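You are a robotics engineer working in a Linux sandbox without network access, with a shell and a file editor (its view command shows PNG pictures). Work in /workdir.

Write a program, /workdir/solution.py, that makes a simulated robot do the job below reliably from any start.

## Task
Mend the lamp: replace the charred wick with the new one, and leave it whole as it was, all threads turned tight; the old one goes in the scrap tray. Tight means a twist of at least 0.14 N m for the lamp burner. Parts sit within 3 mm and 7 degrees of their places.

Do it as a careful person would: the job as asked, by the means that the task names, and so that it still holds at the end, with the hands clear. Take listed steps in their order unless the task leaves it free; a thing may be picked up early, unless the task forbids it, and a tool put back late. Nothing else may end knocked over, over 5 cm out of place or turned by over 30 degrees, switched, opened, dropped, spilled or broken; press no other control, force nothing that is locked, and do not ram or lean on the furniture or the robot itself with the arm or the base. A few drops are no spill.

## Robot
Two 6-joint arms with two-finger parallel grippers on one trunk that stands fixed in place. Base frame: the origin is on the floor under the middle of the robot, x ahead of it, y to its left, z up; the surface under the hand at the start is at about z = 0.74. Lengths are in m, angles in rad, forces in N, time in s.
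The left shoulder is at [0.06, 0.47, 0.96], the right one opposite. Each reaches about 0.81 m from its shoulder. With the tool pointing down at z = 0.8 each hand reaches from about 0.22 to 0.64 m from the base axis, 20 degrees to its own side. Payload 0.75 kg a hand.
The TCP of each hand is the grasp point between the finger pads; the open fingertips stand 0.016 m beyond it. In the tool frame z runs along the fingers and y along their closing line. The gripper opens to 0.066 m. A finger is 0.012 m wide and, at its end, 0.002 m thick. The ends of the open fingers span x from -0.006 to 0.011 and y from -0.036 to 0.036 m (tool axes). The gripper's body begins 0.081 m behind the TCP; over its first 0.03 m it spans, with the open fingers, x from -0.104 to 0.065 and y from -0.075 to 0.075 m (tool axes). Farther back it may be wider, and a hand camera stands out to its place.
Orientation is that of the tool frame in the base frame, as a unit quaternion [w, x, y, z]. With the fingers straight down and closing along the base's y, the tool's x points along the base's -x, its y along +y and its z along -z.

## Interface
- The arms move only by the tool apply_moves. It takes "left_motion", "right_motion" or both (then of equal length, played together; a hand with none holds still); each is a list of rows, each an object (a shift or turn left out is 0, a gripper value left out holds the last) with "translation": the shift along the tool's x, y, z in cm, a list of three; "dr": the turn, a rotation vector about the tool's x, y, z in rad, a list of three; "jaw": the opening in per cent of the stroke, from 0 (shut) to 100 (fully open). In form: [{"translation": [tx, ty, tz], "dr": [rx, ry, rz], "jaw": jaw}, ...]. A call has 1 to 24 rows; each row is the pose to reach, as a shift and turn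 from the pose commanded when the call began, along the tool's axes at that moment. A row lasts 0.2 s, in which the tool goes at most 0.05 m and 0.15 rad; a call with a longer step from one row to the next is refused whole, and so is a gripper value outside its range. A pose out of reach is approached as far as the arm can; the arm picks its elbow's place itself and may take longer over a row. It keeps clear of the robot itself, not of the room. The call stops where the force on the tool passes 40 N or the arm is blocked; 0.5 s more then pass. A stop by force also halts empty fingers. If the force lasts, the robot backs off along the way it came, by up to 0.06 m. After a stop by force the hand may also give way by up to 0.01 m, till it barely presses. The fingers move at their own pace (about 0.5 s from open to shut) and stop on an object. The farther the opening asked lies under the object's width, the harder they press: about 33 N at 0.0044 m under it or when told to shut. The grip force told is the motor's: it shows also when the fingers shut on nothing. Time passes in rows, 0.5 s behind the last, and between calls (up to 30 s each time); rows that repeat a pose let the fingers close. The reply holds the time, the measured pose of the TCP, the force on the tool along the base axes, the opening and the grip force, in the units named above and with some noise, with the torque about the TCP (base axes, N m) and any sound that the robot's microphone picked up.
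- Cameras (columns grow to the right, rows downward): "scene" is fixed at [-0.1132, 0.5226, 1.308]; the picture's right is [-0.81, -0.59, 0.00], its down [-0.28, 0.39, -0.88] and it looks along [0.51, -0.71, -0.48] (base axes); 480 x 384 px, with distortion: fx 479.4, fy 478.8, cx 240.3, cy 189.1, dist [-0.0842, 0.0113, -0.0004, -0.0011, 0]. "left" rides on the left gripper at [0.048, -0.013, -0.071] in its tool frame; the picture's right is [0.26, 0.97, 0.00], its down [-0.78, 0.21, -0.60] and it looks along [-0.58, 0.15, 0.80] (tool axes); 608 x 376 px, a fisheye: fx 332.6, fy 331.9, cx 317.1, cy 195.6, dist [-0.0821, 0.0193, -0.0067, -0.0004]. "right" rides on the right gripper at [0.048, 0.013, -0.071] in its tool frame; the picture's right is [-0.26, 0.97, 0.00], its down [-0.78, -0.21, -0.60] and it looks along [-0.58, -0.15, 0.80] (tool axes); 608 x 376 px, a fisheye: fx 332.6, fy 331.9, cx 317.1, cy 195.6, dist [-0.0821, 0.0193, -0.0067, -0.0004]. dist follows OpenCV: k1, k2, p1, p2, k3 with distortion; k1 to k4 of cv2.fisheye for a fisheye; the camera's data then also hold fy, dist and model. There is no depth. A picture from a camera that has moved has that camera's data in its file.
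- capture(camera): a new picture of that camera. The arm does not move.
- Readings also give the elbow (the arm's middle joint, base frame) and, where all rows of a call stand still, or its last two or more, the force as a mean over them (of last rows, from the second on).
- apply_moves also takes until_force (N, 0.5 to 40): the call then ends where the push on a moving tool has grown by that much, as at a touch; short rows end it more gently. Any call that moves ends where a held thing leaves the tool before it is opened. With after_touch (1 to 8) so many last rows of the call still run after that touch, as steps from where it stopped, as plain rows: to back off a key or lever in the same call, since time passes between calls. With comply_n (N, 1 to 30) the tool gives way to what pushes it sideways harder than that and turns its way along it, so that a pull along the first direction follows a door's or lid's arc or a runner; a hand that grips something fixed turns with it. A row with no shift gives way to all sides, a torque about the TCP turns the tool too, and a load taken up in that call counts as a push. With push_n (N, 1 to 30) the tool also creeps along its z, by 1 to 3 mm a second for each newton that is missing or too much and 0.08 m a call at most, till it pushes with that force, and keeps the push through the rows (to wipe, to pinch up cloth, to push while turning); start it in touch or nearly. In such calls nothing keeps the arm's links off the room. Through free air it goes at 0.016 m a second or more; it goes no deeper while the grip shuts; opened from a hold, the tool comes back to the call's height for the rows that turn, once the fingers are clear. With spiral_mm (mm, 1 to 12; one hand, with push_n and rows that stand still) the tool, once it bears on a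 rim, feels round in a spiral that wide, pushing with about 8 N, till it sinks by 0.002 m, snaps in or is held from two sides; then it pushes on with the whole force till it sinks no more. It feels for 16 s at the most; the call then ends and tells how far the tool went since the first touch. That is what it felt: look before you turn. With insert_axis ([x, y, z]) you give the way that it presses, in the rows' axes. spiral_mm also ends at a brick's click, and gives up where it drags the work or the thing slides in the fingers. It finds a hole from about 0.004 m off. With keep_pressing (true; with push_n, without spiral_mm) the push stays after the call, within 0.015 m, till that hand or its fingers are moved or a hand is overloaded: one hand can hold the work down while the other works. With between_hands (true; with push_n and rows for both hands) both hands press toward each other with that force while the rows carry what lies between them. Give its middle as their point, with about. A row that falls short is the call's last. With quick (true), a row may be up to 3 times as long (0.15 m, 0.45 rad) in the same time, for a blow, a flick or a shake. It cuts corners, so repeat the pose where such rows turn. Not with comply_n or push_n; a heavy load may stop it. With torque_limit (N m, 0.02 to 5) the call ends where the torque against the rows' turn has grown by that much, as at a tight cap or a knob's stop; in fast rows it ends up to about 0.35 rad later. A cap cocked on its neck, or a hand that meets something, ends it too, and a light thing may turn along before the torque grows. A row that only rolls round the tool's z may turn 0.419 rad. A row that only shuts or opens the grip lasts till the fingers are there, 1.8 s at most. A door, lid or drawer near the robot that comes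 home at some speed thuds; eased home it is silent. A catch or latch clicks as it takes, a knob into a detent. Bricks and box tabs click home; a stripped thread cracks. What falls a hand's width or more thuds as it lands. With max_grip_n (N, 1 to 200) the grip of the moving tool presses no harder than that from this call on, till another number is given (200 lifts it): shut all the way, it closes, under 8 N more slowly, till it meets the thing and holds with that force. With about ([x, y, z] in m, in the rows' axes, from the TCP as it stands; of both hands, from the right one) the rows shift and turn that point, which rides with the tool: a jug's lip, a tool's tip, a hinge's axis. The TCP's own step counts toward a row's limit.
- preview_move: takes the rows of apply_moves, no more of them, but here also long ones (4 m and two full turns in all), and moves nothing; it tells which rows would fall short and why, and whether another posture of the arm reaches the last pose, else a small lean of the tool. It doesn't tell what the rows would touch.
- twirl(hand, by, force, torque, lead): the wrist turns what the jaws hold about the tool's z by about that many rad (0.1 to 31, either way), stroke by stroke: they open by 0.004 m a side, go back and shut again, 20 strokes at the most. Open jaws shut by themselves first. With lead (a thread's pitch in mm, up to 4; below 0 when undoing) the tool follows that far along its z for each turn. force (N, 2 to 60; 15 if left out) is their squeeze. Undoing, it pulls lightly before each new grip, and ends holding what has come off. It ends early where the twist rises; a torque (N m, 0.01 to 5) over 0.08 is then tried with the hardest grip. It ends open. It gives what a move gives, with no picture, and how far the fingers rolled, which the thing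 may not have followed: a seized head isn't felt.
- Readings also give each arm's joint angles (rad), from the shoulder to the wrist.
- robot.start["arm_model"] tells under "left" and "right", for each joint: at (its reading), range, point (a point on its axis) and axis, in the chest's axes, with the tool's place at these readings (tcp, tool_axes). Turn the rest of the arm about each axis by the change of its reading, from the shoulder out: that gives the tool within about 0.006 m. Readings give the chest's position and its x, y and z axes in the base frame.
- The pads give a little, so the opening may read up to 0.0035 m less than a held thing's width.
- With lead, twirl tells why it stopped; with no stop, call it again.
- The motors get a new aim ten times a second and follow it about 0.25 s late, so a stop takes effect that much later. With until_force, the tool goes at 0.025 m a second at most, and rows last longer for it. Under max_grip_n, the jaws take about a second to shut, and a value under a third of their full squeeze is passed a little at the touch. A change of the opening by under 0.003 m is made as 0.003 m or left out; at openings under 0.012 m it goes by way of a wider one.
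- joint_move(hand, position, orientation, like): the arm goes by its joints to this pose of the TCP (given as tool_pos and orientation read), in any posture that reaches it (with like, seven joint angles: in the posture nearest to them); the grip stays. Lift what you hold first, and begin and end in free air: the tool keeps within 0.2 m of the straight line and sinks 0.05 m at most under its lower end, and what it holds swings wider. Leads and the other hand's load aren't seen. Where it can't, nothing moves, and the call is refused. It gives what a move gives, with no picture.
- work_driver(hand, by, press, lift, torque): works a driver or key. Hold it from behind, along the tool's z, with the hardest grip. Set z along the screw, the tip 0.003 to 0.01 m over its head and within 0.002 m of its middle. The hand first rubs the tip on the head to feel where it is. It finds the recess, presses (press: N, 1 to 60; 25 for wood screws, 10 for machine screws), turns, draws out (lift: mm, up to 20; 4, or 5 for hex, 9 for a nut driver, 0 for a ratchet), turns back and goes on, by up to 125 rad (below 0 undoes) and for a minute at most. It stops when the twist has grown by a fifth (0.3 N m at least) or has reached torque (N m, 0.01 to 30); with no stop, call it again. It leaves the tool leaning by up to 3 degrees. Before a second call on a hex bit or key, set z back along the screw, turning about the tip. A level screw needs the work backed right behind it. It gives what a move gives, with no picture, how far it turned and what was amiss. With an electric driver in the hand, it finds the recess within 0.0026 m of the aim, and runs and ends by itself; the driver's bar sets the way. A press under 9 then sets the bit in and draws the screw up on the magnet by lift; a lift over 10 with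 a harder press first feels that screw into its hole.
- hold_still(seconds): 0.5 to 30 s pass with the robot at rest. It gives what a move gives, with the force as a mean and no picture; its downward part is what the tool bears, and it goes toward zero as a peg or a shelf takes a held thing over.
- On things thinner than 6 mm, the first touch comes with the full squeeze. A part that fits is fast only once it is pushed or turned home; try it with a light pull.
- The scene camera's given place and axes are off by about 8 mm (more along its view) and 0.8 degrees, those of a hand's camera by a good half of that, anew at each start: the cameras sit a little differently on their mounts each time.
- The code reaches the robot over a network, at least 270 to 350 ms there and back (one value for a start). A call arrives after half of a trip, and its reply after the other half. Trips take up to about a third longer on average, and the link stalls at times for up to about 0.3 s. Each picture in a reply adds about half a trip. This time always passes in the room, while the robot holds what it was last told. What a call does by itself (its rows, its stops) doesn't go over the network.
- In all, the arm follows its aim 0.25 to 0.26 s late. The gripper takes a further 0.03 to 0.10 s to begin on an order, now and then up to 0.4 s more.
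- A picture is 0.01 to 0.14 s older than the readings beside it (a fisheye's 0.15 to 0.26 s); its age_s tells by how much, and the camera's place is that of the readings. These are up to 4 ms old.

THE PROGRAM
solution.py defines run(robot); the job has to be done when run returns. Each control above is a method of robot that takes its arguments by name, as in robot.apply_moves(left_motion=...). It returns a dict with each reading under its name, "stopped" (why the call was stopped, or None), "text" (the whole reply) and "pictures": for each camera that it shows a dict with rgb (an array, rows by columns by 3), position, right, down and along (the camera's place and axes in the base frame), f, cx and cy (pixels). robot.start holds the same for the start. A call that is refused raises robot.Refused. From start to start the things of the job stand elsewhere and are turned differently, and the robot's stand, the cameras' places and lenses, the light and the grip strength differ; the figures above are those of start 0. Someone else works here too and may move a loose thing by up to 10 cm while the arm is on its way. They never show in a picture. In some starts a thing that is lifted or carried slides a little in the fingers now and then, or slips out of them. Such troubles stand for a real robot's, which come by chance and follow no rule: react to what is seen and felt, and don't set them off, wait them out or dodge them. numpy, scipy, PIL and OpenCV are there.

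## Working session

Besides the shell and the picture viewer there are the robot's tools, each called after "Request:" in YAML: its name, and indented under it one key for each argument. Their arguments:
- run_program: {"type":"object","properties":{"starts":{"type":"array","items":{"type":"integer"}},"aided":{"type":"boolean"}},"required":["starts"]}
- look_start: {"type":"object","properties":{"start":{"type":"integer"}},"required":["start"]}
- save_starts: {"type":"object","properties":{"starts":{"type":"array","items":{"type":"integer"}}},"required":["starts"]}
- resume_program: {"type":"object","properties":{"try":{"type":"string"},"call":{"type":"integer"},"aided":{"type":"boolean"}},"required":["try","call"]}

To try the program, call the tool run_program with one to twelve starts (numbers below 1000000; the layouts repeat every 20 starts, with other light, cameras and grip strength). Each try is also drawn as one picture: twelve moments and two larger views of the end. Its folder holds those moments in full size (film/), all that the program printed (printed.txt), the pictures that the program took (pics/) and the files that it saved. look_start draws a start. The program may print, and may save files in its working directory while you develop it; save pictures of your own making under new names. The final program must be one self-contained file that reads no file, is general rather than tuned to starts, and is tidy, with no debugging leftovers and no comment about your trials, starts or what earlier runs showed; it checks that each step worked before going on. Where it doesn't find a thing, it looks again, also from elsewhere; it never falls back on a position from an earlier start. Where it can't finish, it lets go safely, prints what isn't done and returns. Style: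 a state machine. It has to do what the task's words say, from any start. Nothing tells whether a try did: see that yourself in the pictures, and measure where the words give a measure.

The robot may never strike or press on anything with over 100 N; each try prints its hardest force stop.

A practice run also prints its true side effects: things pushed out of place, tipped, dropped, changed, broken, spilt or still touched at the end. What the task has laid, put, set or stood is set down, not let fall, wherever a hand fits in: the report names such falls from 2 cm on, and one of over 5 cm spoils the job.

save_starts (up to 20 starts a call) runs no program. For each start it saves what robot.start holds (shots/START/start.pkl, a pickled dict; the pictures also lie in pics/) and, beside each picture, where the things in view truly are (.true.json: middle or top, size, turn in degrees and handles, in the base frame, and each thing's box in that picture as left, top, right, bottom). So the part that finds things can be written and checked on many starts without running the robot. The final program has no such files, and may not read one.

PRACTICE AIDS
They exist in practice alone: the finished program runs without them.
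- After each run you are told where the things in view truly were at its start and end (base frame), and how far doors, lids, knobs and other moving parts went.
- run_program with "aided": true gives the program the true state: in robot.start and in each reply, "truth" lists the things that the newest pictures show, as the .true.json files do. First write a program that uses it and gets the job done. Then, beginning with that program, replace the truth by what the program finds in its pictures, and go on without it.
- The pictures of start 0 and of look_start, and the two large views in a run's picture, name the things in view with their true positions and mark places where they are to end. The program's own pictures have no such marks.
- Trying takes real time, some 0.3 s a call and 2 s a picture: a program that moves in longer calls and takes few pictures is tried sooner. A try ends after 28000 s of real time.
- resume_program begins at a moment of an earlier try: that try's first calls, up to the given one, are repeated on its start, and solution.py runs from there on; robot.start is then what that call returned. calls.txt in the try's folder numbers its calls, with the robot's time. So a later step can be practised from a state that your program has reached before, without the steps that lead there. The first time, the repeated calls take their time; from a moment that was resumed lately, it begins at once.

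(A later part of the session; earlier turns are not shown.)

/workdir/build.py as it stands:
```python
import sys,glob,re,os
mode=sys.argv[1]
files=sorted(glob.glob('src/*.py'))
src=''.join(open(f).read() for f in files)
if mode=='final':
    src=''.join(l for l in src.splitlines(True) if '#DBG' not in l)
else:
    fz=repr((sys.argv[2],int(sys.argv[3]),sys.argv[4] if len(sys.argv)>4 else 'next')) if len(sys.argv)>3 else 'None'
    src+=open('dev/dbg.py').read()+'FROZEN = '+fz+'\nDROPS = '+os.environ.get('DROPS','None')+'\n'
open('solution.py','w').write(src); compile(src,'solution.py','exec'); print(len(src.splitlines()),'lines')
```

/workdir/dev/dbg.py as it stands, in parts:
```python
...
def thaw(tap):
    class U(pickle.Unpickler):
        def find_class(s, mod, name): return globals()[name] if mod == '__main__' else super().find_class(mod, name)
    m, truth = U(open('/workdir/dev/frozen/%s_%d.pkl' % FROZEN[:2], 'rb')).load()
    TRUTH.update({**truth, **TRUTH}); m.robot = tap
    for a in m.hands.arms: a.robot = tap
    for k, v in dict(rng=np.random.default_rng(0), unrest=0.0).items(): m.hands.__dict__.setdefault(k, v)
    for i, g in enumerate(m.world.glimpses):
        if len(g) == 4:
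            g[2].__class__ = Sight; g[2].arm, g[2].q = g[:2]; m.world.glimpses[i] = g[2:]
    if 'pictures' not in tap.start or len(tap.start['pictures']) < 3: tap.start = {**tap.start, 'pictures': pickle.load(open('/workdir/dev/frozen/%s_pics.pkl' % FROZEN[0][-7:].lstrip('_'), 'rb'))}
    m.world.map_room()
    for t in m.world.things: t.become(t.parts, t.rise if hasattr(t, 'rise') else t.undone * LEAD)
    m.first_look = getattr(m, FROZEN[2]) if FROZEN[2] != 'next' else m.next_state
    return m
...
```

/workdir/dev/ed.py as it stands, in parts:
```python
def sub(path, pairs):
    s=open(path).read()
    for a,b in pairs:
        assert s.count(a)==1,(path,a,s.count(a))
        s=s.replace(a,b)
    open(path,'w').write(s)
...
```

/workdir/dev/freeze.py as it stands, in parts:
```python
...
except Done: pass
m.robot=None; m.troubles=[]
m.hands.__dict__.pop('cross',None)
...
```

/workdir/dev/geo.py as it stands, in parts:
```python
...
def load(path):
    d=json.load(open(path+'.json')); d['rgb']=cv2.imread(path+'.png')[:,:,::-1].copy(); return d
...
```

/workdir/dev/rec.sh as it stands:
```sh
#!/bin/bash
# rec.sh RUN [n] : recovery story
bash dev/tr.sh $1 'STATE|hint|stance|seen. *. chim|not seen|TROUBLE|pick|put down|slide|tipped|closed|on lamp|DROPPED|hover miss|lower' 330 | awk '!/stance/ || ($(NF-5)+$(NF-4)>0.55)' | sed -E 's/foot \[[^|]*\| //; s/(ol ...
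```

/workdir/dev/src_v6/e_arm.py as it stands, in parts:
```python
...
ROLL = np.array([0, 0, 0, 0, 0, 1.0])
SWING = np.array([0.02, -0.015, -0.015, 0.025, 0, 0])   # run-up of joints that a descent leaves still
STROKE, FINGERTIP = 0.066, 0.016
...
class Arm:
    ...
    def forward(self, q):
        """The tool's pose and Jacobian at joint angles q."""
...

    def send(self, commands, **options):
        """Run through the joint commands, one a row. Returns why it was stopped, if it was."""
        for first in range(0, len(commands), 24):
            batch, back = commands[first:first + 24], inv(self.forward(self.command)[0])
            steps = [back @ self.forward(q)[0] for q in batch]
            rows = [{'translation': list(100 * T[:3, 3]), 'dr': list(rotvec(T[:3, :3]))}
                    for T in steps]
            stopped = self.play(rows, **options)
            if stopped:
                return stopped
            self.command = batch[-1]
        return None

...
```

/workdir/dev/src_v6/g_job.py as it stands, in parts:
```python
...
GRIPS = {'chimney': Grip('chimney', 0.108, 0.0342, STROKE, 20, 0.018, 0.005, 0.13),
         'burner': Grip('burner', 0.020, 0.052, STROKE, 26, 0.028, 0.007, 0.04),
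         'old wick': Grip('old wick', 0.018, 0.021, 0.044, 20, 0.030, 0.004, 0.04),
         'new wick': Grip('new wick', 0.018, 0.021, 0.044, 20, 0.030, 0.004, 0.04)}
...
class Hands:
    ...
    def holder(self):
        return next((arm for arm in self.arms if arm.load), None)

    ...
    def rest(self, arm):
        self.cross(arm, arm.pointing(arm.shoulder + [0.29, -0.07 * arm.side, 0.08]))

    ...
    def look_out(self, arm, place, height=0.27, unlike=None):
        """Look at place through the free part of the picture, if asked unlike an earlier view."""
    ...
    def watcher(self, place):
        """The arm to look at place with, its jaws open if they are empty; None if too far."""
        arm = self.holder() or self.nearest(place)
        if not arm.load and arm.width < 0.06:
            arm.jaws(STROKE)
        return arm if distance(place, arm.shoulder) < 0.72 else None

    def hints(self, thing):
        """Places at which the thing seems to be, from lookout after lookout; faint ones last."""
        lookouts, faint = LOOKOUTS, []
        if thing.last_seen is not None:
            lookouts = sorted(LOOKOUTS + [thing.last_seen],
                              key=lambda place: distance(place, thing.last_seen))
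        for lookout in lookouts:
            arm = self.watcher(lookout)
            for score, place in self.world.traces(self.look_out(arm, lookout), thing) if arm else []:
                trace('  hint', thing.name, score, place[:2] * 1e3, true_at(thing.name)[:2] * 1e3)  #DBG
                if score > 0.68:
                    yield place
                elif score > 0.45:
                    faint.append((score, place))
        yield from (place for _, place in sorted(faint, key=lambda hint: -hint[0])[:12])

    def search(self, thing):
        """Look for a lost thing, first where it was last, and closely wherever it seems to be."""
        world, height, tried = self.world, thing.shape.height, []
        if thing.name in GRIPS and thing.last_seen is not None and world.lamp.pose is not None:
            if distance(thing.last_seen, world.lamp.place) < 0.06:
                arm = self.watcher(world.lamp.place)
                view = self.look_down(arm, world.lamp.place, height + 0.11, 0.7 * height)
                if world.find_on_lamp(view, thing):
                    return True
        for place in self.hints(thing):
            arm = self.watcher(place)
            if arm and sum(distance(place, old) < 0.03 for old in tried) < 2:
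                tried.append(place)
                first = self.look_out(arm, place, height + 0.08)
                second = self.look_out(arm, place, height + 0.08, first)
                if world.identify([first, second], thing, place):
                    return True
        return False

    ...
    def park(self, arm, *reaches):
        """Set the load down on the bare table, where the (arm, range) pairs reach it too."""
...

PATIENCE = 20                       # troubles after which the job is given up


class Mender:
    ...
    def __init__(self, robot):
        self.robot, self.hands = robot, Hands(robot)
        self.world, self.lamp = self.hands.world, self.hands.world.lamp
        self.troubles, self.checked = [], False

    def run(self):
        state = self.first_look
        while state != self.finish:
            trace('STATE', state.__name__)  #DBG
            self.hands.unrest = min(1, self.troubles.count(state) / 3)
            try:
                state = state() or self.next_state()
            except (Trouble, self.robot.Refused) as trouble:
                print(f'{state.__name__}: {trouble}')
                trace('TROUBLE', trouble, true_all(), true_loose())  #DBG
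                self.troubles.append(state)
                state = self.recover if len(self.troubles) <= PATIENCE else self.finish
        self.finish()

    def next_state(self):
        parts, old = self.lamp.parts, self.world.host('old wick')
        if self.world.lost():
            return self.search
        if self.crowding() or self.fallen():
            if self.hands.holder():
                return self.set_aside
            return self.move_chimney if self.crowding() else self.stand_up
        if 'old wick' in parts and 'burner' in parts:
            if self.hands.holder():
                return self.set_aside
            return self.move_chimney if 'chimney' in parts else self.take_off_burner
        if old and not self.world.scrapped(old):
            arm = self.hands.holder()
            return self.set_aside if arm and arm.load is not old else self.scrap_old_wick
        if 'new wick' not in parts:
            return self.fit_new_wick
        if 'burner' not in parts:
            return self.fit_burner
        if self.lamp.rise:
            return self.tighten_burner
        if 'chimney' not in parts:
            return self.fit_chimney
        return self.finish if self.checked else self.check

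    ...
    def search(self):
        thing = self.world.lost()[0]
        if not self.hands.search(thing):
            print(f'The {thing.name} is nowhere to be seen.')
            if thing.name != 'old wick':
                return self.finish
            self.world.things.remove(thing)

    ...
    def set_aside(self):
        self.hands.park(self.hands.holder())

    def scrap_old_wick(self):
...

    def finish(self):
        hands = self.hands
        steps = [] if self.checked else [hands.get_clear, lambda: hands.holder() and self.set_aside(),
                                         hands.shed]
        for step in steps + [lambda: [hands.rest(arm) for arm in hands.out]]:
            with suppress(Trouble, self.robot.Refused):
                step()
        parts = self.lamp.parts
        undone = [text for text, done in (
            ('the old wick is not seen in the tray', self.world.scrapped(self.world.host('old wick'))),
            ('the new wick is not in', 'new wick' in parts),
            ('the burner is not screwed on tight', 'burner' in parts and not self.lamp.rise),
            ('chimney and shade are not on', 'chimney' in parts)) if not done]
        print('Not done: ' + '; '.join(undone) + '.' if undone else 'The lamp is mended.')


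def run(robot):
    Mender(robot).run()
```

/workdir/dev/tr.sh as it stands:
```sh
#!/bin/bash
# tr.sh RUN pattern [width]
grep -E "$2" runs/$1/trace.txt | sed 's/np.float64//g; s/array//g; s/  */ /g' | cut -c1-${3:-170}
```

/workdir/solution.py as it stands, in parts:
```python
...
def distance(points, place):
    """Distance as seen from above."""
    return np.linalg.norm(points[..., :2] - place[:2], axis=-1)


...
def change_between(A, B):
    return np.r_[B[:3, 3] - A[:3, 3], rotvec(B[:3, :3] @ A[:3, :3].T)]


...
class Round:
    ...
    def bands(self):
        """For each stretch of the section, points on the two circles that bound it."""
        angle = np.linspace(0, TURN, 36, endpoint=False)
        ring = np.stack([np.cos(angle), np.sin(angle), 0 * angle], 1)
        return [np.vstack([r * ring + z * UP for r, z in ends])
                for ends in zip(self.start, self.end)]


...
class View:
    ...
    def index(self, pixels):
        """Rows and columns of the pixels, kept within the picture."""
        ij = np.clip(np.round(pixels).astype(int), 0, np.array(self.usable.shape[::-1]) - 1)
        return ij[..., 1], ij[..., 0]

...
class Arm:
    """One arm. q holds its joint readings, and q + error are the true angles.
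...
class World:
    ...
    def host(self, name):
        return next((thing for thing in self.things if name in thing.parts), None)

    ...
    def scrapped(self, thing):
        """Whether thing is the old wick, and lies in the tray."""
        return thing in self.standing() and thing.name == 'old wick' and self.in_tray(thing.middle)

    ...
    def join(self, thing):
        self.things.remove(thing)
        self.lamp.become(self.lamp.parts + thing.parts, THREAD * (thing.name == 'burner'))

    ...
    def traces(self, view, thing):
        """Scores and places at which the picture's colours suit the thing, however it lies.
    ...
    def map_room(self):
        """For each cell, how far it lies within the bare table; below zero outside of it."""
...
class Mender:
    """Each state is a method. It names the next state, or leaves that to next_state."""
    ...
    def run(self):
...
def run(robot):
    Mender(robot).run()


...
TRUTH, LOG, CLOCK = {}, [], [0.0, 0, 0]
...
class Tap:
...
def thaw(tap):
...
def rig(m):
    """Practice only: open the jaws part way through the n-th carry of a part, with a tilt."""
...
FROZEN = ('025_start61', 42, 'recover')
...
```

```bash
cd /workdir && cat > dev/bands.py <<'E'
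# bands.py RUN [from to] : replay and print the learnt lead at each free move
import sys,pickle,os
RUN=sys.argv[1]; A,B=(int(x) for x in sys.argv[2:4]) if len(sys.argv)>2 else (0,10**6)
os.makedirs('/tmp/rp_'+RUN,exist_ok=True)
text=open(f'/workdir/runs/{RUN}/solution.py').read(); os.chdir('/tmp/rp_'+RUN); exec(text)
L=pickle.load(open(f'/workdir/runs/{RUN}/log.pkl','rb'))
class Done(BaseException): pass
class R:
    class Refused(Exception): pass
    def __getattr__(s,n): raise Done()
if FROZEN: tap=Tap(R(),L[:B+1],FROZEN[1]); m=thaw(tap)
else: tap=Tap(R(),L[:B+1]); m=Mender(tap)
rig(m)
f0=Arm.follow; np.set_printoptions(precision=0,linewidth=220)
def follow(s,goals,free=True):
    g0=s.goal; f0(s,goals,free)
    if CLOCK[1]>=A: print(CLOCK[1],s.name[0],int(free),'mv',(goals[-1]-g0)*1e3,'short',(s.goal-s.q)*1e3,'lead',(s.command-s.goal)*1e3,'bias',s.bias*1e3,'band',s.band*1e3)
Arm.follow=follow
try: m.run()
except (Done,SystemExit): pass
E
time python3 dev/bands.py 027_start61 230 345 | grep ' r ' | sed -E 's/\. / /g; s/\.\]/]/g; s/ +/ /g' | cut -c1-200
```

```text
236 r 1 mv [ 900 1038 -1096 24 -15 -0] short [-4 -9 10 1 -9 0] lead [ 4 12 -12 5 4 1] bias [ 0 -1 -4 2 1 -3] band [ 1 7 2 3 -2 5]
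237 r 1 mv [-20 74 -33 -25 14 2] short [-6 -5 4 8 1 2] lead [-0 6 -6 -2 -1 1] bias [-2 -3 -2 5 2 -3] band [ 2 6 2 2 -2 5]
239 r 1 mv [ -20 -39 74 31 -258 -6] short [ 1 -18 11 -3 -15 3] lead [-4 -9 -1 8 4 -8] bias [-2 -9 3 4 -5 -2] band [ 2 8 3 2 -0 4]
240 r 1 mv [0 0 0 0 0 0] short [ 1 -17 11 -3 -15 3] lead [-4 -9 -1 8 4 -8] bias [-2 -9 3 4 -5 -2] band [ 2 8 3 2 -0 4]
241 r 1 mv [-20 18 46 -25 -64 -0] short [ -2 -1 19 0 -10 4] lead [-3 -1 6 2 -5 -8] bias [ -3 -10 10 4 -10 -2] band [2 8 5 2 1 4]
242 r 1 mv [ 20 -18 -46 25 64 0] short [ 1 -10 -12 7 6 4] lead [ -1 -18 5 6 -9 -8] bias [ -2 -14 4 8 -7 -2] band [2 9 6 3 1 4]
243 r 1 mv [-20 18 46 -25 -64 -0] short [-2 4 9 0 -1 4] lead [-4 -5 10 5 -8 -8] bias [ -3 -12 8 8 -7 -2] band [ 2 10 7 3 2 4]
244 r 1 mv [ 20 -18 -46 25 64 0] short [ 4 -12 16 -3 -17 6] lead [ -1 -22 1 11 -6 -8] bias [ -1 -18 15 6 -14 -2] band [ 3 11 5 3 -0 4]
245 r 1 mv [-20 18 46 -25 -64 -0] short [-0 5 -1 -3 0 6] lead [ -4 -7 20 4 -14 -8] bias [ -1 -15 14 5 -14 -2] band [ 3 12 5 3 -0 4]
246 r 1 mv [ 20 -18 -46 25 64 0] short [ 0 -9 2 3 5 6] lead [ 1 -27 9 8 -14 -8] bias [ -1 -20 15 6 -12 -2] band [ 3 13 5 3 0 4]
247 r 1 mv [-20 18 46 -25 -64 -0] short [-2 -3 12 0 -3 6] lead [ -4 -7 20 3 -12 -8] bias [ -2 -21 21 6 -13 -2] band [ 3 12 6 3 1 4]
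248 r 1 mv [ 20 -18 -46 25 64 0] short [-0 -5 -5 4 7 6] lead [ 1 -33 14 9 -12 -8] bias [ -2 -23 18 8 -10 -2] band [ 3 13 7 4 2 4]
249 r 1 mv [-20 18 46 -25 -64 -0] short [ 1 10 -7 -4 4 6] lead [ -5 -10 25 4 -11 -8] bias [ -2 -19 15 6 -8 -2] band [ 3 14 6 4 1 4]
250 r 1 mv [ 20 -18 -46 25 64 0] short [ 3 -4 1 1 -3 6] lead [ 1 -33 9 10 -7 -8] bias [ -0 -20 16 6 -9 -2] band [ 3 15 6 4 1 4]
251 r 1 mv [-20 18 46 -25 -64 -0] short [ 1 13 -14 2 4 9] lead [ -4 -6 22 2 -10 -8] bias [ 0 -15 10 7 -7 -2] band [ 3 16 4 4 0 4]
252 r 1 mv [ 20 -18 -46 25 64 0] short [ 0 6 -10 -4 -1 9] lead [ 3 -31 5 11 -7 -8] bias [ 0 -12 5 6 -8 -2] band [ 3 15 5 4 0 4]
253 r 1 mv [-20 18 46 -25 -64 -0] short [-3 -4 9 0 -4 7] lead [-3 3 10 2 -8 -8] bias [ -1 -14 9 6 -10 -2] band [ 4 15 6 4 1 4]
254 r 1 mv [ 20 -18 -46 25 64 0] short [ -1 11 -26 4 14 7] lead [ 3 -29 3 10 -9 -8] bias [-2 -9 2 8 -3 -2] band [ 3 14 8 4 2 4]
255 r 1 mv [-20 18 46 -25 -64 -0] short [ 1 3 -5 -1 -1 7] lead [-5 5 11 4 -6 -8] bias [-1 -7 0 7 -4 -2] band [ 3 14 8 4 3 4]
256 r 1 mv [ 20 -18 -46 25 64 0] short [ 3 -2 1 -3 -5 7] lead [ 2 -21 -7 12 -1 -8] bias [ 0 -8 0 6 -6 -2] band [ 4 14 7 4 2 4]
257 r 1 mv [-20 18 46 -25 -64 -0] short [ 3 -4 9 -5 -1 7] lead [-4 6 8 2 -8 -8] bias [ 2 -10 4 4 -7 -2] band [ 3 14 9 4 2 4]
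258 r 1 mv [ 20 -18 -46 25 64 0] short [-1 -4 -1 3 0 7] lead [ 5 -23 -4 8 -5 -8] bias [ 1 -12 4 5 -7 -2] band [ 3 14 9 5 2 4]
259 r 1 mv [-20 18 46 -25 -64 -0] short [-2 -4 7 4 -1 7] lead [-2 3 13 0 -9 -8] bias [ 0 -13 7 7 -7 -2] band [ 3 14 9 4 2 4]
261 r 1 mv [ 0 32 41 -0 -72 0] short [-2 1 2 4 -2 7] lead [ -2 1 17 0 -10 -8] bias [ 0 -13 8 7 -8 -2] band [ 3 14 10 4 3 4]
264 r 0 mv [ -0 -14 -14 0 28 -0] short [ 0 -11 9 0 -6 0] lead [ 0 -26 -2 5 -6 -2] bias [ 0 -13 8 7 -8 -2] band [ 3 14 10 4 3 4]
266 r 0 mv [ -0 -24 -39 0 63 -0] short [ -0 -10 14 2 -10 0] lead [ 0 -26 -2 5 -6 -2] bias [ 0 -13 8 7 -8 -2] band [ 3 14 10 4 3 4]
268 r 1 mv [-268 -533 804 28 -36 12] short [ -6 7 4 -10 -6 -3] lead [ -3 -26 -2 11 -6 2] bias [ -3 -9 10 2 -11 -3] band [ 4 13 9 3 2 4]
269 r 1 mv [-20 34 34 -25 -68 -0] short [ 1 -0 -5 -7 9 -2] lead [ -7 4 19 -1 -13 2] bias [-2 -9 8 -1 -7 -3] band [ 4 13 9 4 1 4]
271 r 1 mv [-303 -20 240 12 -457 11] short [ 2 -2 -4 -17 12 11] lead [ -6 -22 -1 -1 -6 0] bias [ -1 -10 6 -1 -2 1] band [ 4 13 9 4 2 5]
272 r 1 mv [0 0 0 0 0 0] short [ 2 -2 -4 -17 12 11] lead [ -6 -22 -1 -1 -6 0] bias [ -1 -10 6 -1 -2 1] band [ 4 13 9 4 2 5]
273 r 1 mv [-20 53 14 -26 -67 1] short [ -3 4 -6 -20 -2 12] lead [-5 3 15 -5 -4 0] bias [-2 -9 3 -7 -2 1] band [ 4 14 8 6 2 5]
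274 r 1 mv [ 20 -53 -14 26 67 -1] short [-2 5 -7 -6 7 -1] lead [ 2 -22 -5 -2 0 0] bias [ -3 -7 0 -10 1 1] band [ 4 13 9 5 3 5]
275 r 1 mv [-20 53 14 -26 -67 1] short [-2 -5 5 1 -4 7] lead [ -7 7 10 -15 -2 0] bias [-4 -9 3 -9 -1 1] band [ 4 13 10 5 4 5]
277 r 1 mv [ 2 73 5 -6 -77 7] short [ 6 2 -4 -15 2 21] lead [ -7 4 13 -14 -5 7] bias [ -4 -8 1 -16 0 8] band [ 4 13 9 7 3 7]
278 r 0 mv [ 0 13 0 -0 -13 0] short [ 6 1 -7 -16 6 21] lead [ -7 5 13 -14 -3 7] bias [ -4 -8 1 -16 0 8] band [ 4 13 9 7 3 7]
279 r 0 mv [ 0 8 0 -0 -8 0] short [ 6 7 -6 -18 3 23] lead [ -7 5 13 -14 -3 7] bias [ -4 -8 1 -16 0 8] band [ 4 13 9 7 3 7]
280 r 0 mv [ 0 8 0 -0 -8 0] short [ 6 13 -7 -20 5 24] lead [ -7 5 13 -14 -3 7] bias [ -4 -8 1 -16 0 8] band [ 4 13 9 7 3 7]
283 r 1 mv [ -0 -84 -9 3 94 -3] short [ 7 2 -6 -1 6 2] lead [ -7 -21 -8 -14 4 7] bias [ -4 -7 -1 -16 3 8] band [ 4 13 10 7 4 7]
285 r 1 mv [ 342 -41 -323 39 606 -15] short [-3 6 3 11 -7 -7] lead [ -0 6 -11 -9 7 1] bias [ -6 -4 -0 -11 -0 5] band [ 4 13 10 8 3 8]
286 r 1 mv [-20 34 34 -25 -67 0] short [ 7 0 -2 13 1 -1] lead [ -9 9 10 -19 -4 1] bias [-2 -4 -1 -5 -0 5] band [ 3 13 10 6 3 8]
289 r 1 mv [ 168 38 86 27 -125 -0] short [-0 1 4 3 -7 -4] lead [ 1 9 9 1 -3 -3] bias [-3 -4 1 -4 -3 3] band [ 3 13 10 7 4 8]
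290 r 1 mv [-20 46 17 -25 -63 -0] short [ 4 -1 -2 9 5 -1] lead [ -6 10 11 -10 -7 -3] bias [-1 -4 0 0 -1 3] band [ 2 13 10 6 4 8]
292 r 1 mv [ -26 -34 61 24 -286 0] short [-2 2 -4 -9 3 3] lead [ -3 -18 10 6 -5 -3] bias [-2 -4 -2 -4 0 3] band [ 3 13 9 5 3 8]
293 r 1 mv [-0 0 -0 0 0 -0] short [-2 2 -5 -9 4 3] lead [ -3 -18 10 6 -5 -3] bias [-2 -4 -2 -4 0 3] band [ 3 13 9 5 3 8]
294 r 1 mv [-20 51 11 -25 -62 -0] short [-1 -4 -2 1 -3 7] lead [-4 10 8 -8 -3 -3] bias [-2 -5 -3 -3 -1 3] band [ 3 13 9 5 3 8]
295 r 1 mv [ 20 -51 -11 25 62 0] short [ 5 -3 7 3 -1 5] lead [ 1 -18 -12 1 3 -3] bias [ 0 -7 0 -2 -1 3] band [ 3 13 8 5 3 8]
296 r 1 mv [-20 51 11 -25 -62 -0] short [-1 1 -4 4 -3 6] lead [-3 6 9 -7 -5 -3] bias [-0 -6 -1 -0 -2 3] band [ 3 13 8 4 4 8]
297 r 1 mv [ 20 -51 -11 25 62 0] short [ 2 5 1 3 -4 4] lead [ 3 -19 -9 4 1 -3] bias [ 1 -4 -1 1 -4 3] band [ 4 12 8 5 3 8]
298 r 1 mv [-20 51 11 -25 -62 -0] short [ 4 0 7 1 -2 11] lead [-3 9 7 -3 -7 -3] bias [ 2 -4 2 1 -5 3] band [ 3 12 9 5 4 8]
299 r 1 mv [ 20 -51 -11 25 62 0] short [ 0 -3 4 -4 -4 5] lead [ 6 -16 -6 6 -2 -3] bias [ 3 -5 4 -0 -7 3] band [ 3 13 8 4 3 8]
300 r 1 mv [-20 51 11 -25 -62 -0] short [-0 1 -4 2 0 10] lead [ -1 8 12 -5 -10 -3] bias [ 2 -5 2 0 -6 3] band [ 3 13 8 4 3 8]
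301 r 1 mv [ 20 -51 -11 25 62 0] short [ 4 -3 3 -4 -2 5] lead [ 6 -18 -5 4 -3 -3] bias [ 4 -6 4 -1 -7 3] band [ 4 13 7 3 3 8]
302 r 1 mv [-20 51 11 -25 -62 -0] short [-3 -2 2 4 5 10] lead [ 0 7 11 -5 -10 -3] bias [ 3 -7 5 0 -5 3] band [ 4 13 7 3 2 8]
303 r 1 mv [ 20 -51 -11 25 62 0] short [ 2 -1 -1 -1 1 6] lead [ 7 -20 -3 3 -3 -3] bias [ 4 -8 4 0 -4 3] band [ 4 13 7 3 2 8]
304 r 1 mv [-20 51 11 -25 -62 -0] short [-2 8 -8 0 -2 8] lead [-1 6 12 -3 -7 -3] bias [ 3 -4 0 0 -5 3] band [ 5 14 6 3 3 8]
305 r 1 mv [ 20 -51 -11 25 62 0] short [-3 -6 6 6 -1 -2] lead [ 7 -18 -6 3 -3 -3] bias [ 1 -6 3 3 -6 3] band [ 4 15 6 3 3 8]
306 r 1 mv [-20 51 11 -25 -62 -0] short [ 4 -1 1 -13 1 13] lead [-3 8 9 -0 -8 -3] bias [ 3 -7 3 -3 -5 3] band [ 4 15 6 5 2 8]
308 r 1 mv [ -0 69 4 0 -74 -0] short [ 4 -2 -1 -15 2 21] lead [-3 8 9 -0 -8 -3] bias [ 3 -8 3 -3 -4 3] band [ 4 15 6 5 2 8]
311 r 0 mv [ 0 -35 -1 -1 36 1] short [-0 1 -1 2 -4 -9] lead [ 3 -22 4 -4 -2 12] bias [ 3 -8 3 -3 -4 3] band [ 4 15 6 5 2 8]
313 r 1 mv [ 277 155 -766 17 608 25] short [ -1 6 -20 6 5 -6] lead [ 7 -22 -3 2 -2 12] bias [ 3 -5 -4 0 -2 1] band [ 4 14 8 6 3 8]
314 r 1 mv [-20 21 43 -25 -64 -1] short [-1 -6 9 6 -4 -6] lead [-1 9 4 -6 -5 12] bias [ 2 -8 0 3 -4 1] band [ 4 13 9 5 3 8]
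316 r 1 mv [ -50 136 -268 29 128 -0] short [-2 -7 11 0 -6 0] lead [-2 5 -8 8 -0 8] bias [ 1 -11 6 3 -6 1] band [ 4 12 7 5 3 8]
317 r 1 mv [0 0 0 0 0 0] short [-2 -8 13 0 -6 0] lead [-2 5 -8 8 -0 8] bias [ 1 -11 6 3 -6 1] band [ 4 12 7 5 3 8]
318 r 1 mv [-20 18 46 -25 -64 -1] short [ 1 3 -6 3 5 -6] lead [-3 1 13 -2 -9 8] bias [ 1 -10 3 4 -4 1] band [ 4 13 7 5 2 8]
319 r 1 mv [ 20 -18 -46 25 64 1] short [ -0 -0 -12 -3 7 -5] lead [ 5 -22 -4 9 -2 8] bias [ 1 -10 -2 3 -1 1] band [ 4 13 8 4 3 8]
320 r 1 mv [-20 18 46 -25 -64 -1] short [-2 2 -2 5 -1 -6] lead [-3 3 6 -1 -4 8] bias [ 0 -9 -3 5 -2 1] band [ 4 13 8 4 3 8]
321 r 1 mv [ 20 -18 -46 25 64 1] short [ 1 -9 9 3 -5 -5] lead [ 5 -22 -11 9 1 8] bias [ 1 -13 1 7 -4 1] band [ 4 14 7 4 2 8]
322 r 1 mv [-20 18 46 -25 -64 -1] short [-1 -1 6 4 3 -6] lead [-4 1 8 2 -6 8] bias [ 0 -13 3 8 -3 1] band [ 5 14 7 4 2 8]
323 r 1 mv [ 20 -18 -46 25 64 1] short [ 2 -7 6 -6 -7 -5] lead [ 5 -27 -4 12 -1 8] bias [ 1 -16 6 5 -6 1] band [ 5 15 7 3 1 8]
324 r 1 mv [-20 18 46 -25 -64 -1] short [ -1 -3 13 3 -10 -6] lead [-4 -2 13 3 -7 8] bias [ 0 -18 12 7 -10 1] band [ 5 14 8 3 2 8]
325 r 1 mv [ 20 -18 -46 25 64 1] short [-2 -2 4 0 -5 -6] lead [ 5 -32 4 9 -8 8] bias [ -0 -19 14 7 -12 1] band [ 5 15 8 3 2 8]
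326 r 1 mv [-20 18 46 -25 -64 -1] short [-1 -2 4 -1 1 -9] lead [ -5 -4 22 4 -14 8] bias [ -1 -20 16 6 -12 1] band [ 5 14 8 3 2 8]
327 r 1 mv [ 20 -18 -46 25 64 1] short [ 1 -1 -12 -1 15 -8] lead [ 4 -34 7 9 -10 8] bias [ -0 -20 10 6 -5 1] band [ 5 15 10 3 3 8]
328 r 1 mv [-20 18 46 -25 -64 -1] short [ 1 3 0 1 -2 -9] lead [-5 -5 20 3 -9 8] bias [ -0 -19 11 6 -6 1] band [ 5 15 10 3 4 8]
330 r 1 mv [ 20 -22 -38 22 60 2] short [ 0 -3 5 -0 -5 -7] lead [ 5 -34 1 9 -3 8] bias [ -0 -20 13 6 -9 1] band [ 5 15 9 3 3 8]
331 r 1 mv [-20 19 46 -25 -64 -1] short [ 3 -1 11 -1 -12 -8] lead [ -5 -5 22 3 -12 8] bias [ 1 -21 18 6 -14 1] band [ 5 15 11 3 5 8]
332 r 1 mv [ 20 -19 -46 25 64 1] short [-4 7 -4 5 -0 -7] lead [ 6 -36 7 9 -10 8] bias [ -1 -18 16 8 -14 1] band [ 4 14 11 3 5 8]
333 r 1 mv [-20 19 46 -25 -64 -1] short [ 4 3 -12 -6 14 -5] lead [ -5 -3 27 5 -19 8] bias [ 1 -16 10 5 -8 1] band [ 4 15 10 4 3 8]
334 r 1 mv [ 20 -19 -46 25 64 1] short [ 2 2 -6 -4 -2 -4] lead [ 5 -31 1 9 -5 8] bias [ 2 -15 7 3 -9 1] band [ 4 14 10 4 3 8]
335 r 1 mv [-20 19 46 -25 -64 -1] short [-1 3 4 3 -6 -5] lead [ -2 -1 18 -0 -11 8] bias [ 1 -14 9 5 -11 1] band [ 4 15 11 3 3 8]
336 r 1 mv [ 20 -19 -46 25 64 1] short [ 1 -3 0 1 0 -4] lead [ 5 -28 -2 8 -8 8] bias [ 1 -15 9 5 -11 1] band [ 4 15 11 3 3 8]
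337 r 1 mv [-20 19 46 -25 -64 -1] short [-1 2 -7 1 4 -5] lead [ -3 0 20 2 -15 8] bias [ 1 -14 6 6 -9 1] band [ 4 15 10 3 3 8]
338 r 1 mv [ 20 -19 -46 25 64 1] short [-1 8 -9 -3 3 -5] lead [ 5 -29 -4 9 -7 8] bias [ 0 -11 2 4 -8 1] band [ 4 14 11 3 3 8]
339 r 1 mv [-20 19 46 -25 -64 -1] short [ 2 -2 -0 1 4 -6] lead [ -4 4 13 1 -11 8] bias [ 1 -11 2 5 -6 1] band [ 4 14 11 3 3 8]
340 r 1 mv [ 20 -19 -46 25 64 1] short [ -3 2 -13 1 12 -6] lead [ 5 -26 -9 8 -3 8] bias [ -0 -10 -4 5 -1 1] band [ 4 14 12 3 4 8]
341 r 1 mv [-20 19 46 -25 -64 -1] short [ 0 -2 8 -2 -8 -8] lead [-4 3 9 2 -5 8] bias [ 0 -11 -0 4 -5 1] band [ 4 14 13 3 5 8]
343 r 0 mv [ -0 10 15 0 -25 -0] short [ 1 -3 22 -2 -21 -8] lead [ -4 2 13 2 -10 8] bias [ 0 -11 -0 4 -5 1] band [ 4 14 13 3 5 8]
344 r 0 mv [ -0 5 7 0 -12 -0] short [ 2 -1 26 -2 -19 -8] lead [ -4 2 13 2 -10 8] bias [ 0 -11 -0 4 -5 1] band [ 4 14 13 3 5 8]
345 r 0 mv [ 0 -34 -70 -0 104 1] short [ 2 -5 10 -1 -4 -5] lead [ -4 -25 -14 2 1 8] bias [ 0 -11 -0 4 -5 1] band [ 4 14 13 3 5 8]
real	0m56.020s
user	1m13.442s
sys	0m0.726s
```

```bash
cd /workdir && python3 - <<'E'
exec(open('dev/ed.py').read())
sub('src/e_arm.py',[("""        \"\"\"Run through the joint commands, one a row. Returns why it was stopped, if it was.\"\"\"
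        for first""","""        \"\"\"Run through the joint commands, one a row. Returns why it was stopped, if it was.\"\"\"
        commands = [q for a, b in zip([self.command] + commands, commands)
                    for q in np.linspace(a, b, self.rows_between(a, b) + 1)[1:]]
        for first"""),
("""    def send(self, commands, **options):""","""    def rows_between(self, a, b):
        change = change_between(self.forward(a)[0], self.forward(b)[0])
        return int(max(np.linalg.norm(change[:3]) / 0.046, np.linalg.norm(change[3:]) / 0.14)) + 1

    def send(self, commands, **options):"""),
("""SWING = np.array([0.02, -0.015, -0.015, 0.025, 0, 0])   # run-up of joints that a descent leaves still""",
"""SWING = np.array([0.02, -0.015, -0.015, 0.025, 0, 0])   # run-up of joints idle in a descent"""),
])
sub('src/g_job.py',[
("""PATIENCE = 20                       # troubles after which the job is given up
""","""MAX_TROUBLES, MAX_STATES = 20, 120  # after which the job is given up
"""),
("""        self.troubles, self.checked = [], False

    def run(self):
        state = self.first_look
        while state != self.finish:
""","""        self.troubles, self.checked = [], False
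        self.mishaps = (Trouble, robot.Refused, np.linalg.LinAlgError)

    def run(self):
        state, states_left = self.first_look, MAX_STATES
        while state != self.finish:
            states_left -= 1
            if states_left < 0 or len(self.troubles) > MAX_TROUBLES:
                state = self.give_up
"""),
("""            except (Trouble, self.robot.Refused) as trouble:""","""            except self.mishaps as trouble:"""),
("""                state = self.recover if len(self.troubles) <= PATIENCE else self.finish
""","""                state = self.recover
"""),
("""            if thing.name != 'old wick':
                return self.finish""","""            if thing.name != 'old wick':
                return self.give_up"""),
("""        self.hands.park(self.hands.holder())
""","""        if self.hands.holder():
            self.hands.park(self.hands.holder())
"""),
("""        if thing.name in GRIPS and thing.last_seen is not None and world.lamp.pose is not None:
            if distance(thing.last_seen, world.lamp.place) < 0.06:
                arm = self.watcher(world.lamp.place)
""","""        if thing.name in GRIPS and thing.last_seen is not None and world.lamp.pose is not None:
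            arm = self.watcher(world.lamp.place)
            if arm and distance(thing.last_seen, world.lamp.place) < 0.06:
"""),
("""            for score, place in self.world.traces(self.look_out(arm, lookout), thing) if arm else []:
""","""            found = self.world.traces(self.look_out(arm, lookout), thing) if arm else []
            for score, place in found:
"""),
("""        \"\"\"Get the part into a hand that holds it upright at goal, by way of the table if need be.\"\"\"""",
"""        \"\"\"Get the part into a hand that can hold it upright at goal, if need be via the table.\"\"\""""),
("""        \"\"\"Turn the burner down its thread stroke by stroke, and tight; whether it then sits right.\"\"\"""",
"""        \"\"\"Turn the burner down its thread and tight; whether it then sits in its place.\"\"\""""),
])
s=open('src/g_job.py').read()
i=s.index("    def finish(self):"); j=s.index("def run(robot):")
s=s[:i]+'''    def give_up(self):
        """Set down what is held, on a bare place or else right where it is."""
        for step in (self.hands.get_clear, self.set_aside, self.hands.shed):
            with suppress(*self.mishaps):
                step()
        return self.finish

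    def finish(self):
        """Take the hands away and tell what is not done."""
        for arm in self.hands.out:
            with suppress(*self.mishaps):
                self.hands.rest(arm)
        world, parts = self.world, self.lamp.parts
        goals = {'the old wick is not seen in the tray': world.scrapped(world.host('old wick')),
                 'the new wick is not in': 'new wick' in parts,
                 'the burner is not screwed on tight': 'burner' in parts and not self.lamp.rise,
                 'chimney and shade are not on': 'chimney' in parts}
        undone = [text for text, done in goals.items() if not done]
        print('Not done: ' + '; '.join(undone) + '.' if undone else 'The lamp is mended.')


'''+s[j:]
open('src/g_job.py','w').write(s)
sub('dev/dbg.py',[("    m.world.map_room()\n","    m.world.map_room(); m.mishaps = (Trouble, tap.Refused, np.linalg.LinAlgError)\n")])
sub('dev/freeze.py',[("m.robot=None; m.troubles=[]","m.robot=None; m.troubles=[]; m.mishaps=None")])
E
python3 build.py final; awk 'length>100 {print FILENAME": "FNR": "length}' solution.py
python3 dev/freeze.py 025_start69 32 && python3 build.py dev 025_start69 32 recover; tail -2 runs/025_start69/trace.txt | cut -c1-400
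```

```text
1859 lines
[68.3, 32, 0] [(['foot', 'old wick', 'burner'], False), (['new wick'], False), (['tray'], False), (['chimney', 'shade'], True)] ['chimney', None]
1982 lines
35 70 LANDED foot [410. 170. 740.] t0 | new wick [490. -86. 740.] t0 | burner [410. 170. 794.] t0 | chimney [420. 202. 825.] t10 | shade [420. 204. 867.] t10 | tray [ 342. -155.  740.] t0
35 70 END foot [410. 170. 740.] y-90.0 t0 | bur [0. 0. 0.] t0 y-90.0 foot [410. 170. 740.] t0 | new wick [490. -86. 740.] t0 | burner [410. 170. 794.] t0 | chimney [420. 202. 825.] t10 | shade [420. 204. 867.] t10 | tray [ 342. -155.  740.] t0
```

Request:
resume_program:
  try: "025_start69"
  call: 32
  aided: true

```text
start 69: the program ran to its end; ended at 680 s after 384 calls; force stops 0; side effects: none; picture: runs/028_start69/film.png
truly, at the start (base frame, m): new wick middle [0.49, -0.086, 0.756], turned -133.0 degrees; lamp chimney middle [0.41, 0.17, 0.872], turned -90.0 degrees; lamp shade middle [0.41, 0.17, 0.88], turned -90.0 degrees; lamp burner middle [0.41, 0.17, 0.81], turned -90.0 degrees; lamp scrap top [0.342, -0.155, 0.744], turned 13.0 degrees; paraffin lamp foot middle [0.41, 0.17, 0.786], turned -90.0 degrees; scrap tray middle [0.342, -0.155, 0.751], turned 13.0 degrees; mould side middle [0.44, -0.318, 0.773], turned 180.0 degrees; mould side middle [0.44, -0.362, 0.773], turned 180.0 degrees; leaflet middle [0.658, 0.07, 0.873], turned -97.0 degrees; long divider middle [0.44, -0.409, 0.77], turned 0.0 degrees
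truly, at the end (base frame, m): new wick middle [0.412, 0.173, 0.818], turned -95.0 degrees; lamp chimney middle [0.412, 0.173, 0.872], turned -85.0 degrees; lamp shade middle [0.412, 0.174, 0.88], turned -85.0 degrees; lamp burner middle [0.411, 0.173, 0.81], turned -167.0 degrees; charred wick middle [0.343, -0.154, 0.76], turned -92.0 degrees; lamp scrap top [0.342, -0.155, 0.744], turned 13.0 degrees; mould side middle [0.44, -0.362, 0.773], turned 180.0 degrees; long divider middle [0.44, -0.409, 0.77], turned 0.0 degrees; mould side middle [0.44, -0.318, 0.773], turned 180.0 degrees; clamping frame middle [0.352, -0.58, 0.757], turned -90.0 degrees; paraffin lamp foot middle [0.411, 0.173, 0.786], turned -87.0 degrees; mould base middle [0.52, -0.58, 0.748], turned -90.0 degrees; scrap tray middle [0.342, -0.155, 0.751], turned 13.0 degrees; mould end middle [0.379, -0.757, 0.769], turned -90.0 degrees
The lamp is mended.
```

```bash
cd /workdir && bash dev/rec.sh 028_start69 40
```

```text
32 68 STATE recover
32 68 STATE set_aside
32 68 put down chimney [0.51 0.3 0.74] yaw 0.0
36 77 lower 5.0 height 2.517 off [ 0.11 -0.04 0.62] lift 2.0 
37 78 lower 3.0 height -0.491 off [ 0.5 -0.09 0.61] lift 4.8 
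38 79 lower 3.0 height -0.714 off [ 0.69 -0.72 3.41] lift 5.6 
42 83 seen l chimney 0.464 moved [-2.1 1.77] res [-0.03 0.06 -0.15] [ 0.06 -0.12] err [-0.67 3.3 ] mark 3
42 83 STATE take_off_burner
51 97 hover miss [ 0.71 0.01 -0.86] [-0.16 -0.1 0.05]
54 102 closed burner 0.05 [ 2.49 -0.77 0.01] [ 3.42 -0.35 0.47] lift 1.1 
63 119 hover miss [ 0.39 0.35 -0.38] [-0.11 -0.15 -0.18]
66 124 closed burner 0.05 [1.51 0.46 1.64] [0.36 0.26 0.9 ] lift 0.6 
77 143 hover miss [ 0.07 -0.49 0.44] [0.15 0.27 0.35]
80 148 closed burner 0.05 [-0.69 0.96 -0.44] [-1.5 0.51 -0.55] lift -0.2 
91 167 hover miss [-1.69 -3.28 0.7 ] [-0.05 -0. 0.56]
96 173 hover miss [ 0.05 0.43 -0.13] [ 0.21 -0.16 0.19]
99 178 closed burner 0.05 [1.11 1.03 0.01] [ 0.53 -0.24 0.13] lift -0.6 
104 185 STATE set_aside
104 185 put down burner [0.4 0.05 0.74] yaw 0.0
108 193 lower 5.0 height -0.903 off [ 0.06 3.6 -2.6 ] lift 3.8 
109 194 lower 3.0 height -1.096 off [0.42 3.22 0.17] lift 6.1 
110 195 lower 3.0 height -1.301 off [1.02 2.33 2.88] lift 9.3 
111 196 lower 3.0 height -1.878 off [1.73 1.66 5.25] lift 11.1 
115 200 STATE scrap_old_wick
119 206 pick old wick left pitch, yaw [0.25 0. ] of [ 0.25 -1.6 ]
125 214 hover miss [-0.15 0.33 -0.57] [ 0.11 -0.28 -0.18]
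128 220 closed old wick 0.02 [ 0.89 0.79 -0.62] [ 1.38 0.33 -0.48] lift -0.2 
132 224 put down old wick [0.33 0. 0.74] yaw 0.4
136 234 lower 5.0 height 0.947 off [ 0.48 1.45 -0.94] lift 1.4 foot [411. 173. 740.] y-86.0 t0
137 235 lower 3.0 height -1.985 off [ 0.29 1.27 -0.87] lift 4.2 foot [411. 173. 740.] y-86.0 t0
138 236 lower 3.0 height -1.894 off [0.51 1.08 2.22] lift 6.8 foot [411. 173. 740.] y-86.0 t0
139 237 lower 3.0 height -1.96 off [0.67 0.93 5.16] lift 11.4 foot [411. 173. 740.] y-86.0 t0
149 256 pick old wick right pitch, yaw [0. 0.] of [ 0. -1.6]
153 262 hover miss [ 1.01 -0.25 -0.47] [ 0.05 -0.08 -0.21]
164 277 hover miss [ 0.4 -0.07 1.15] [-0.09 0.25 -0.39]
167 282 closed old wick 0.019 [ 0.52 -0.54 -0.52] [ 0.33 -0.16 -0.1 ] lift -0.5 foot [411. 173. 740.] y-86.0 t0
176 298 hover miss [-0.48 -1.63 -0.45] [-0.41 -0.32 0.04]
178 301 lower 5.0 height 6.968 off [0.69 0.69 1.05] lift 3.0 foot [411. 173. 740.] y-86.0 t0
179 302 lower 3.0 height 4.736 off [0.3 0.37 1.79] lift 7.6 foot [411. 173. 740.] y-86.0 t0
180 303 lower 3.0 height 4.761 off [0.56 0.56 4.82] lift 14.4 foot [411. 173. 740.] y-86.0 t0
```

View /workdir/runs/028_start69/film.png

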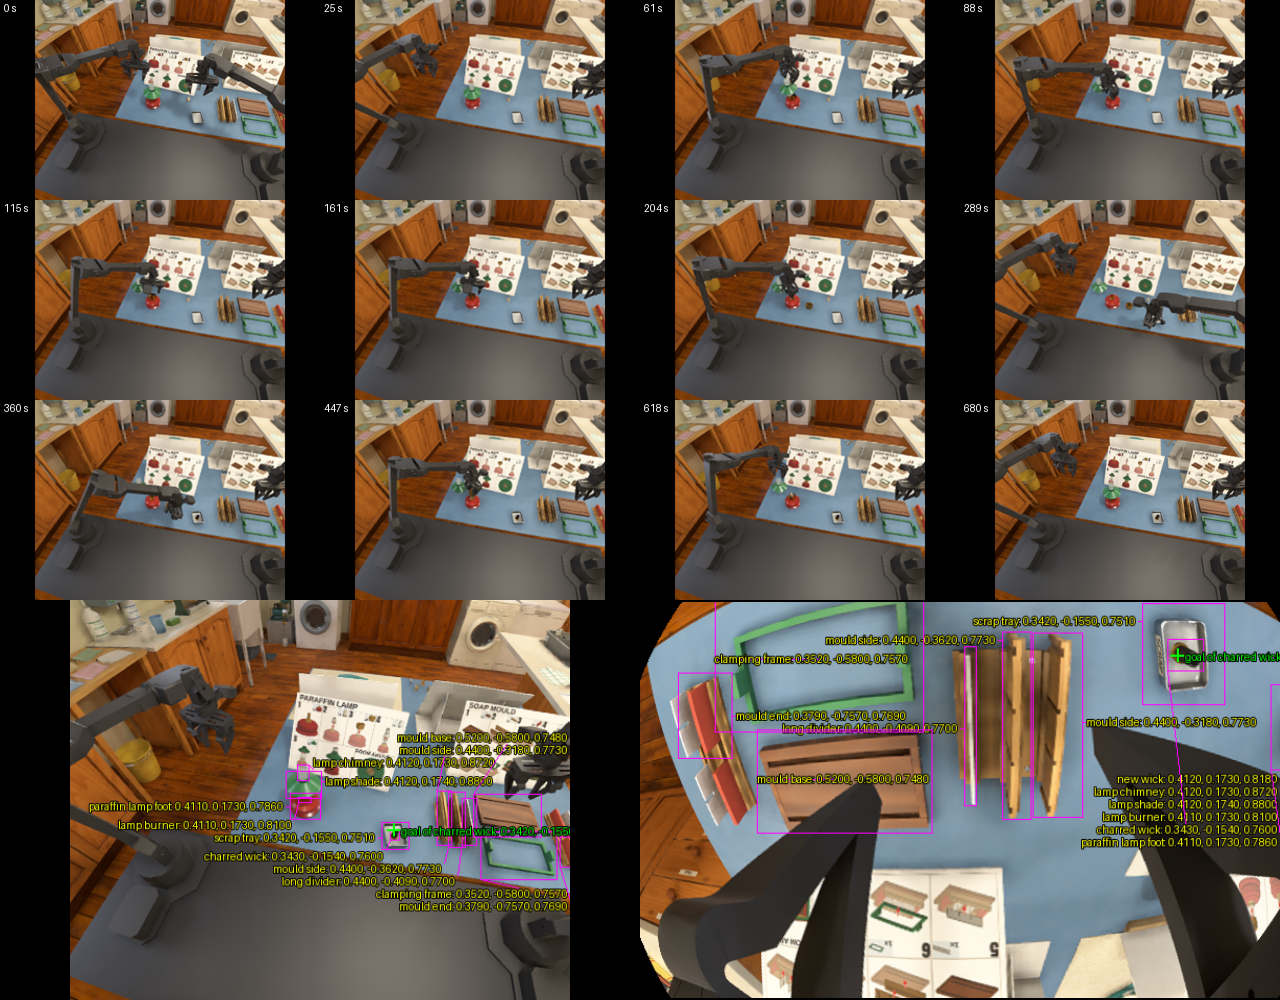

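```bash
cd /workdir && DROPS="[[('old wick',1,0.5,0,0)],[('new wick',1,0.5,0,0)],[('new wick',1,0.8,0,0)],[('burner',2,0.6,0,0)],[('old wick',1,0.75,0,0),('new wick',1,0.65,0,0)],[('burner',2,0.8,0,0)],[('chimney',2,0.5,0,0)]]" python3 build.py dev; cat dev/sum.sh
```

```text
1982 lines
#!/bin/bash
# sum.sh RUNPREFIX : troubles, slides and end state of each run
for d in runs/$1*; do echo "== $d $(tail -1 $d/printed.txt)"; grep -E "TROUBLE|stopped|out of reach" $d/trace.txt | sed 's/ foot \[.*//' | cut -c1-130 | head -${2:-8}
python3 - $d <<'PY'
import re,sys
last=None
for l in open(sys.argv[1]+'/trace.txt'):
    if 'closed' in l: last=None
    m=re.search(r"in hand (.*?) ([0-9.]+) (\d+) \[(.*?)\] \[(.*?)\] moved \[(.*?)\]",l)
    if m:
        mv=[float(x) for x in m[6].split()]
        if last==m[1] and max(map(abs,mv))>2 or float(m[2])<0.26: print('   slide',l.split()[0],m[1],m[2],m[3],'['+' '.join(m[4].split())+']',m[5].split(),'moved',mv)
        last=m[1]
PY
done
```

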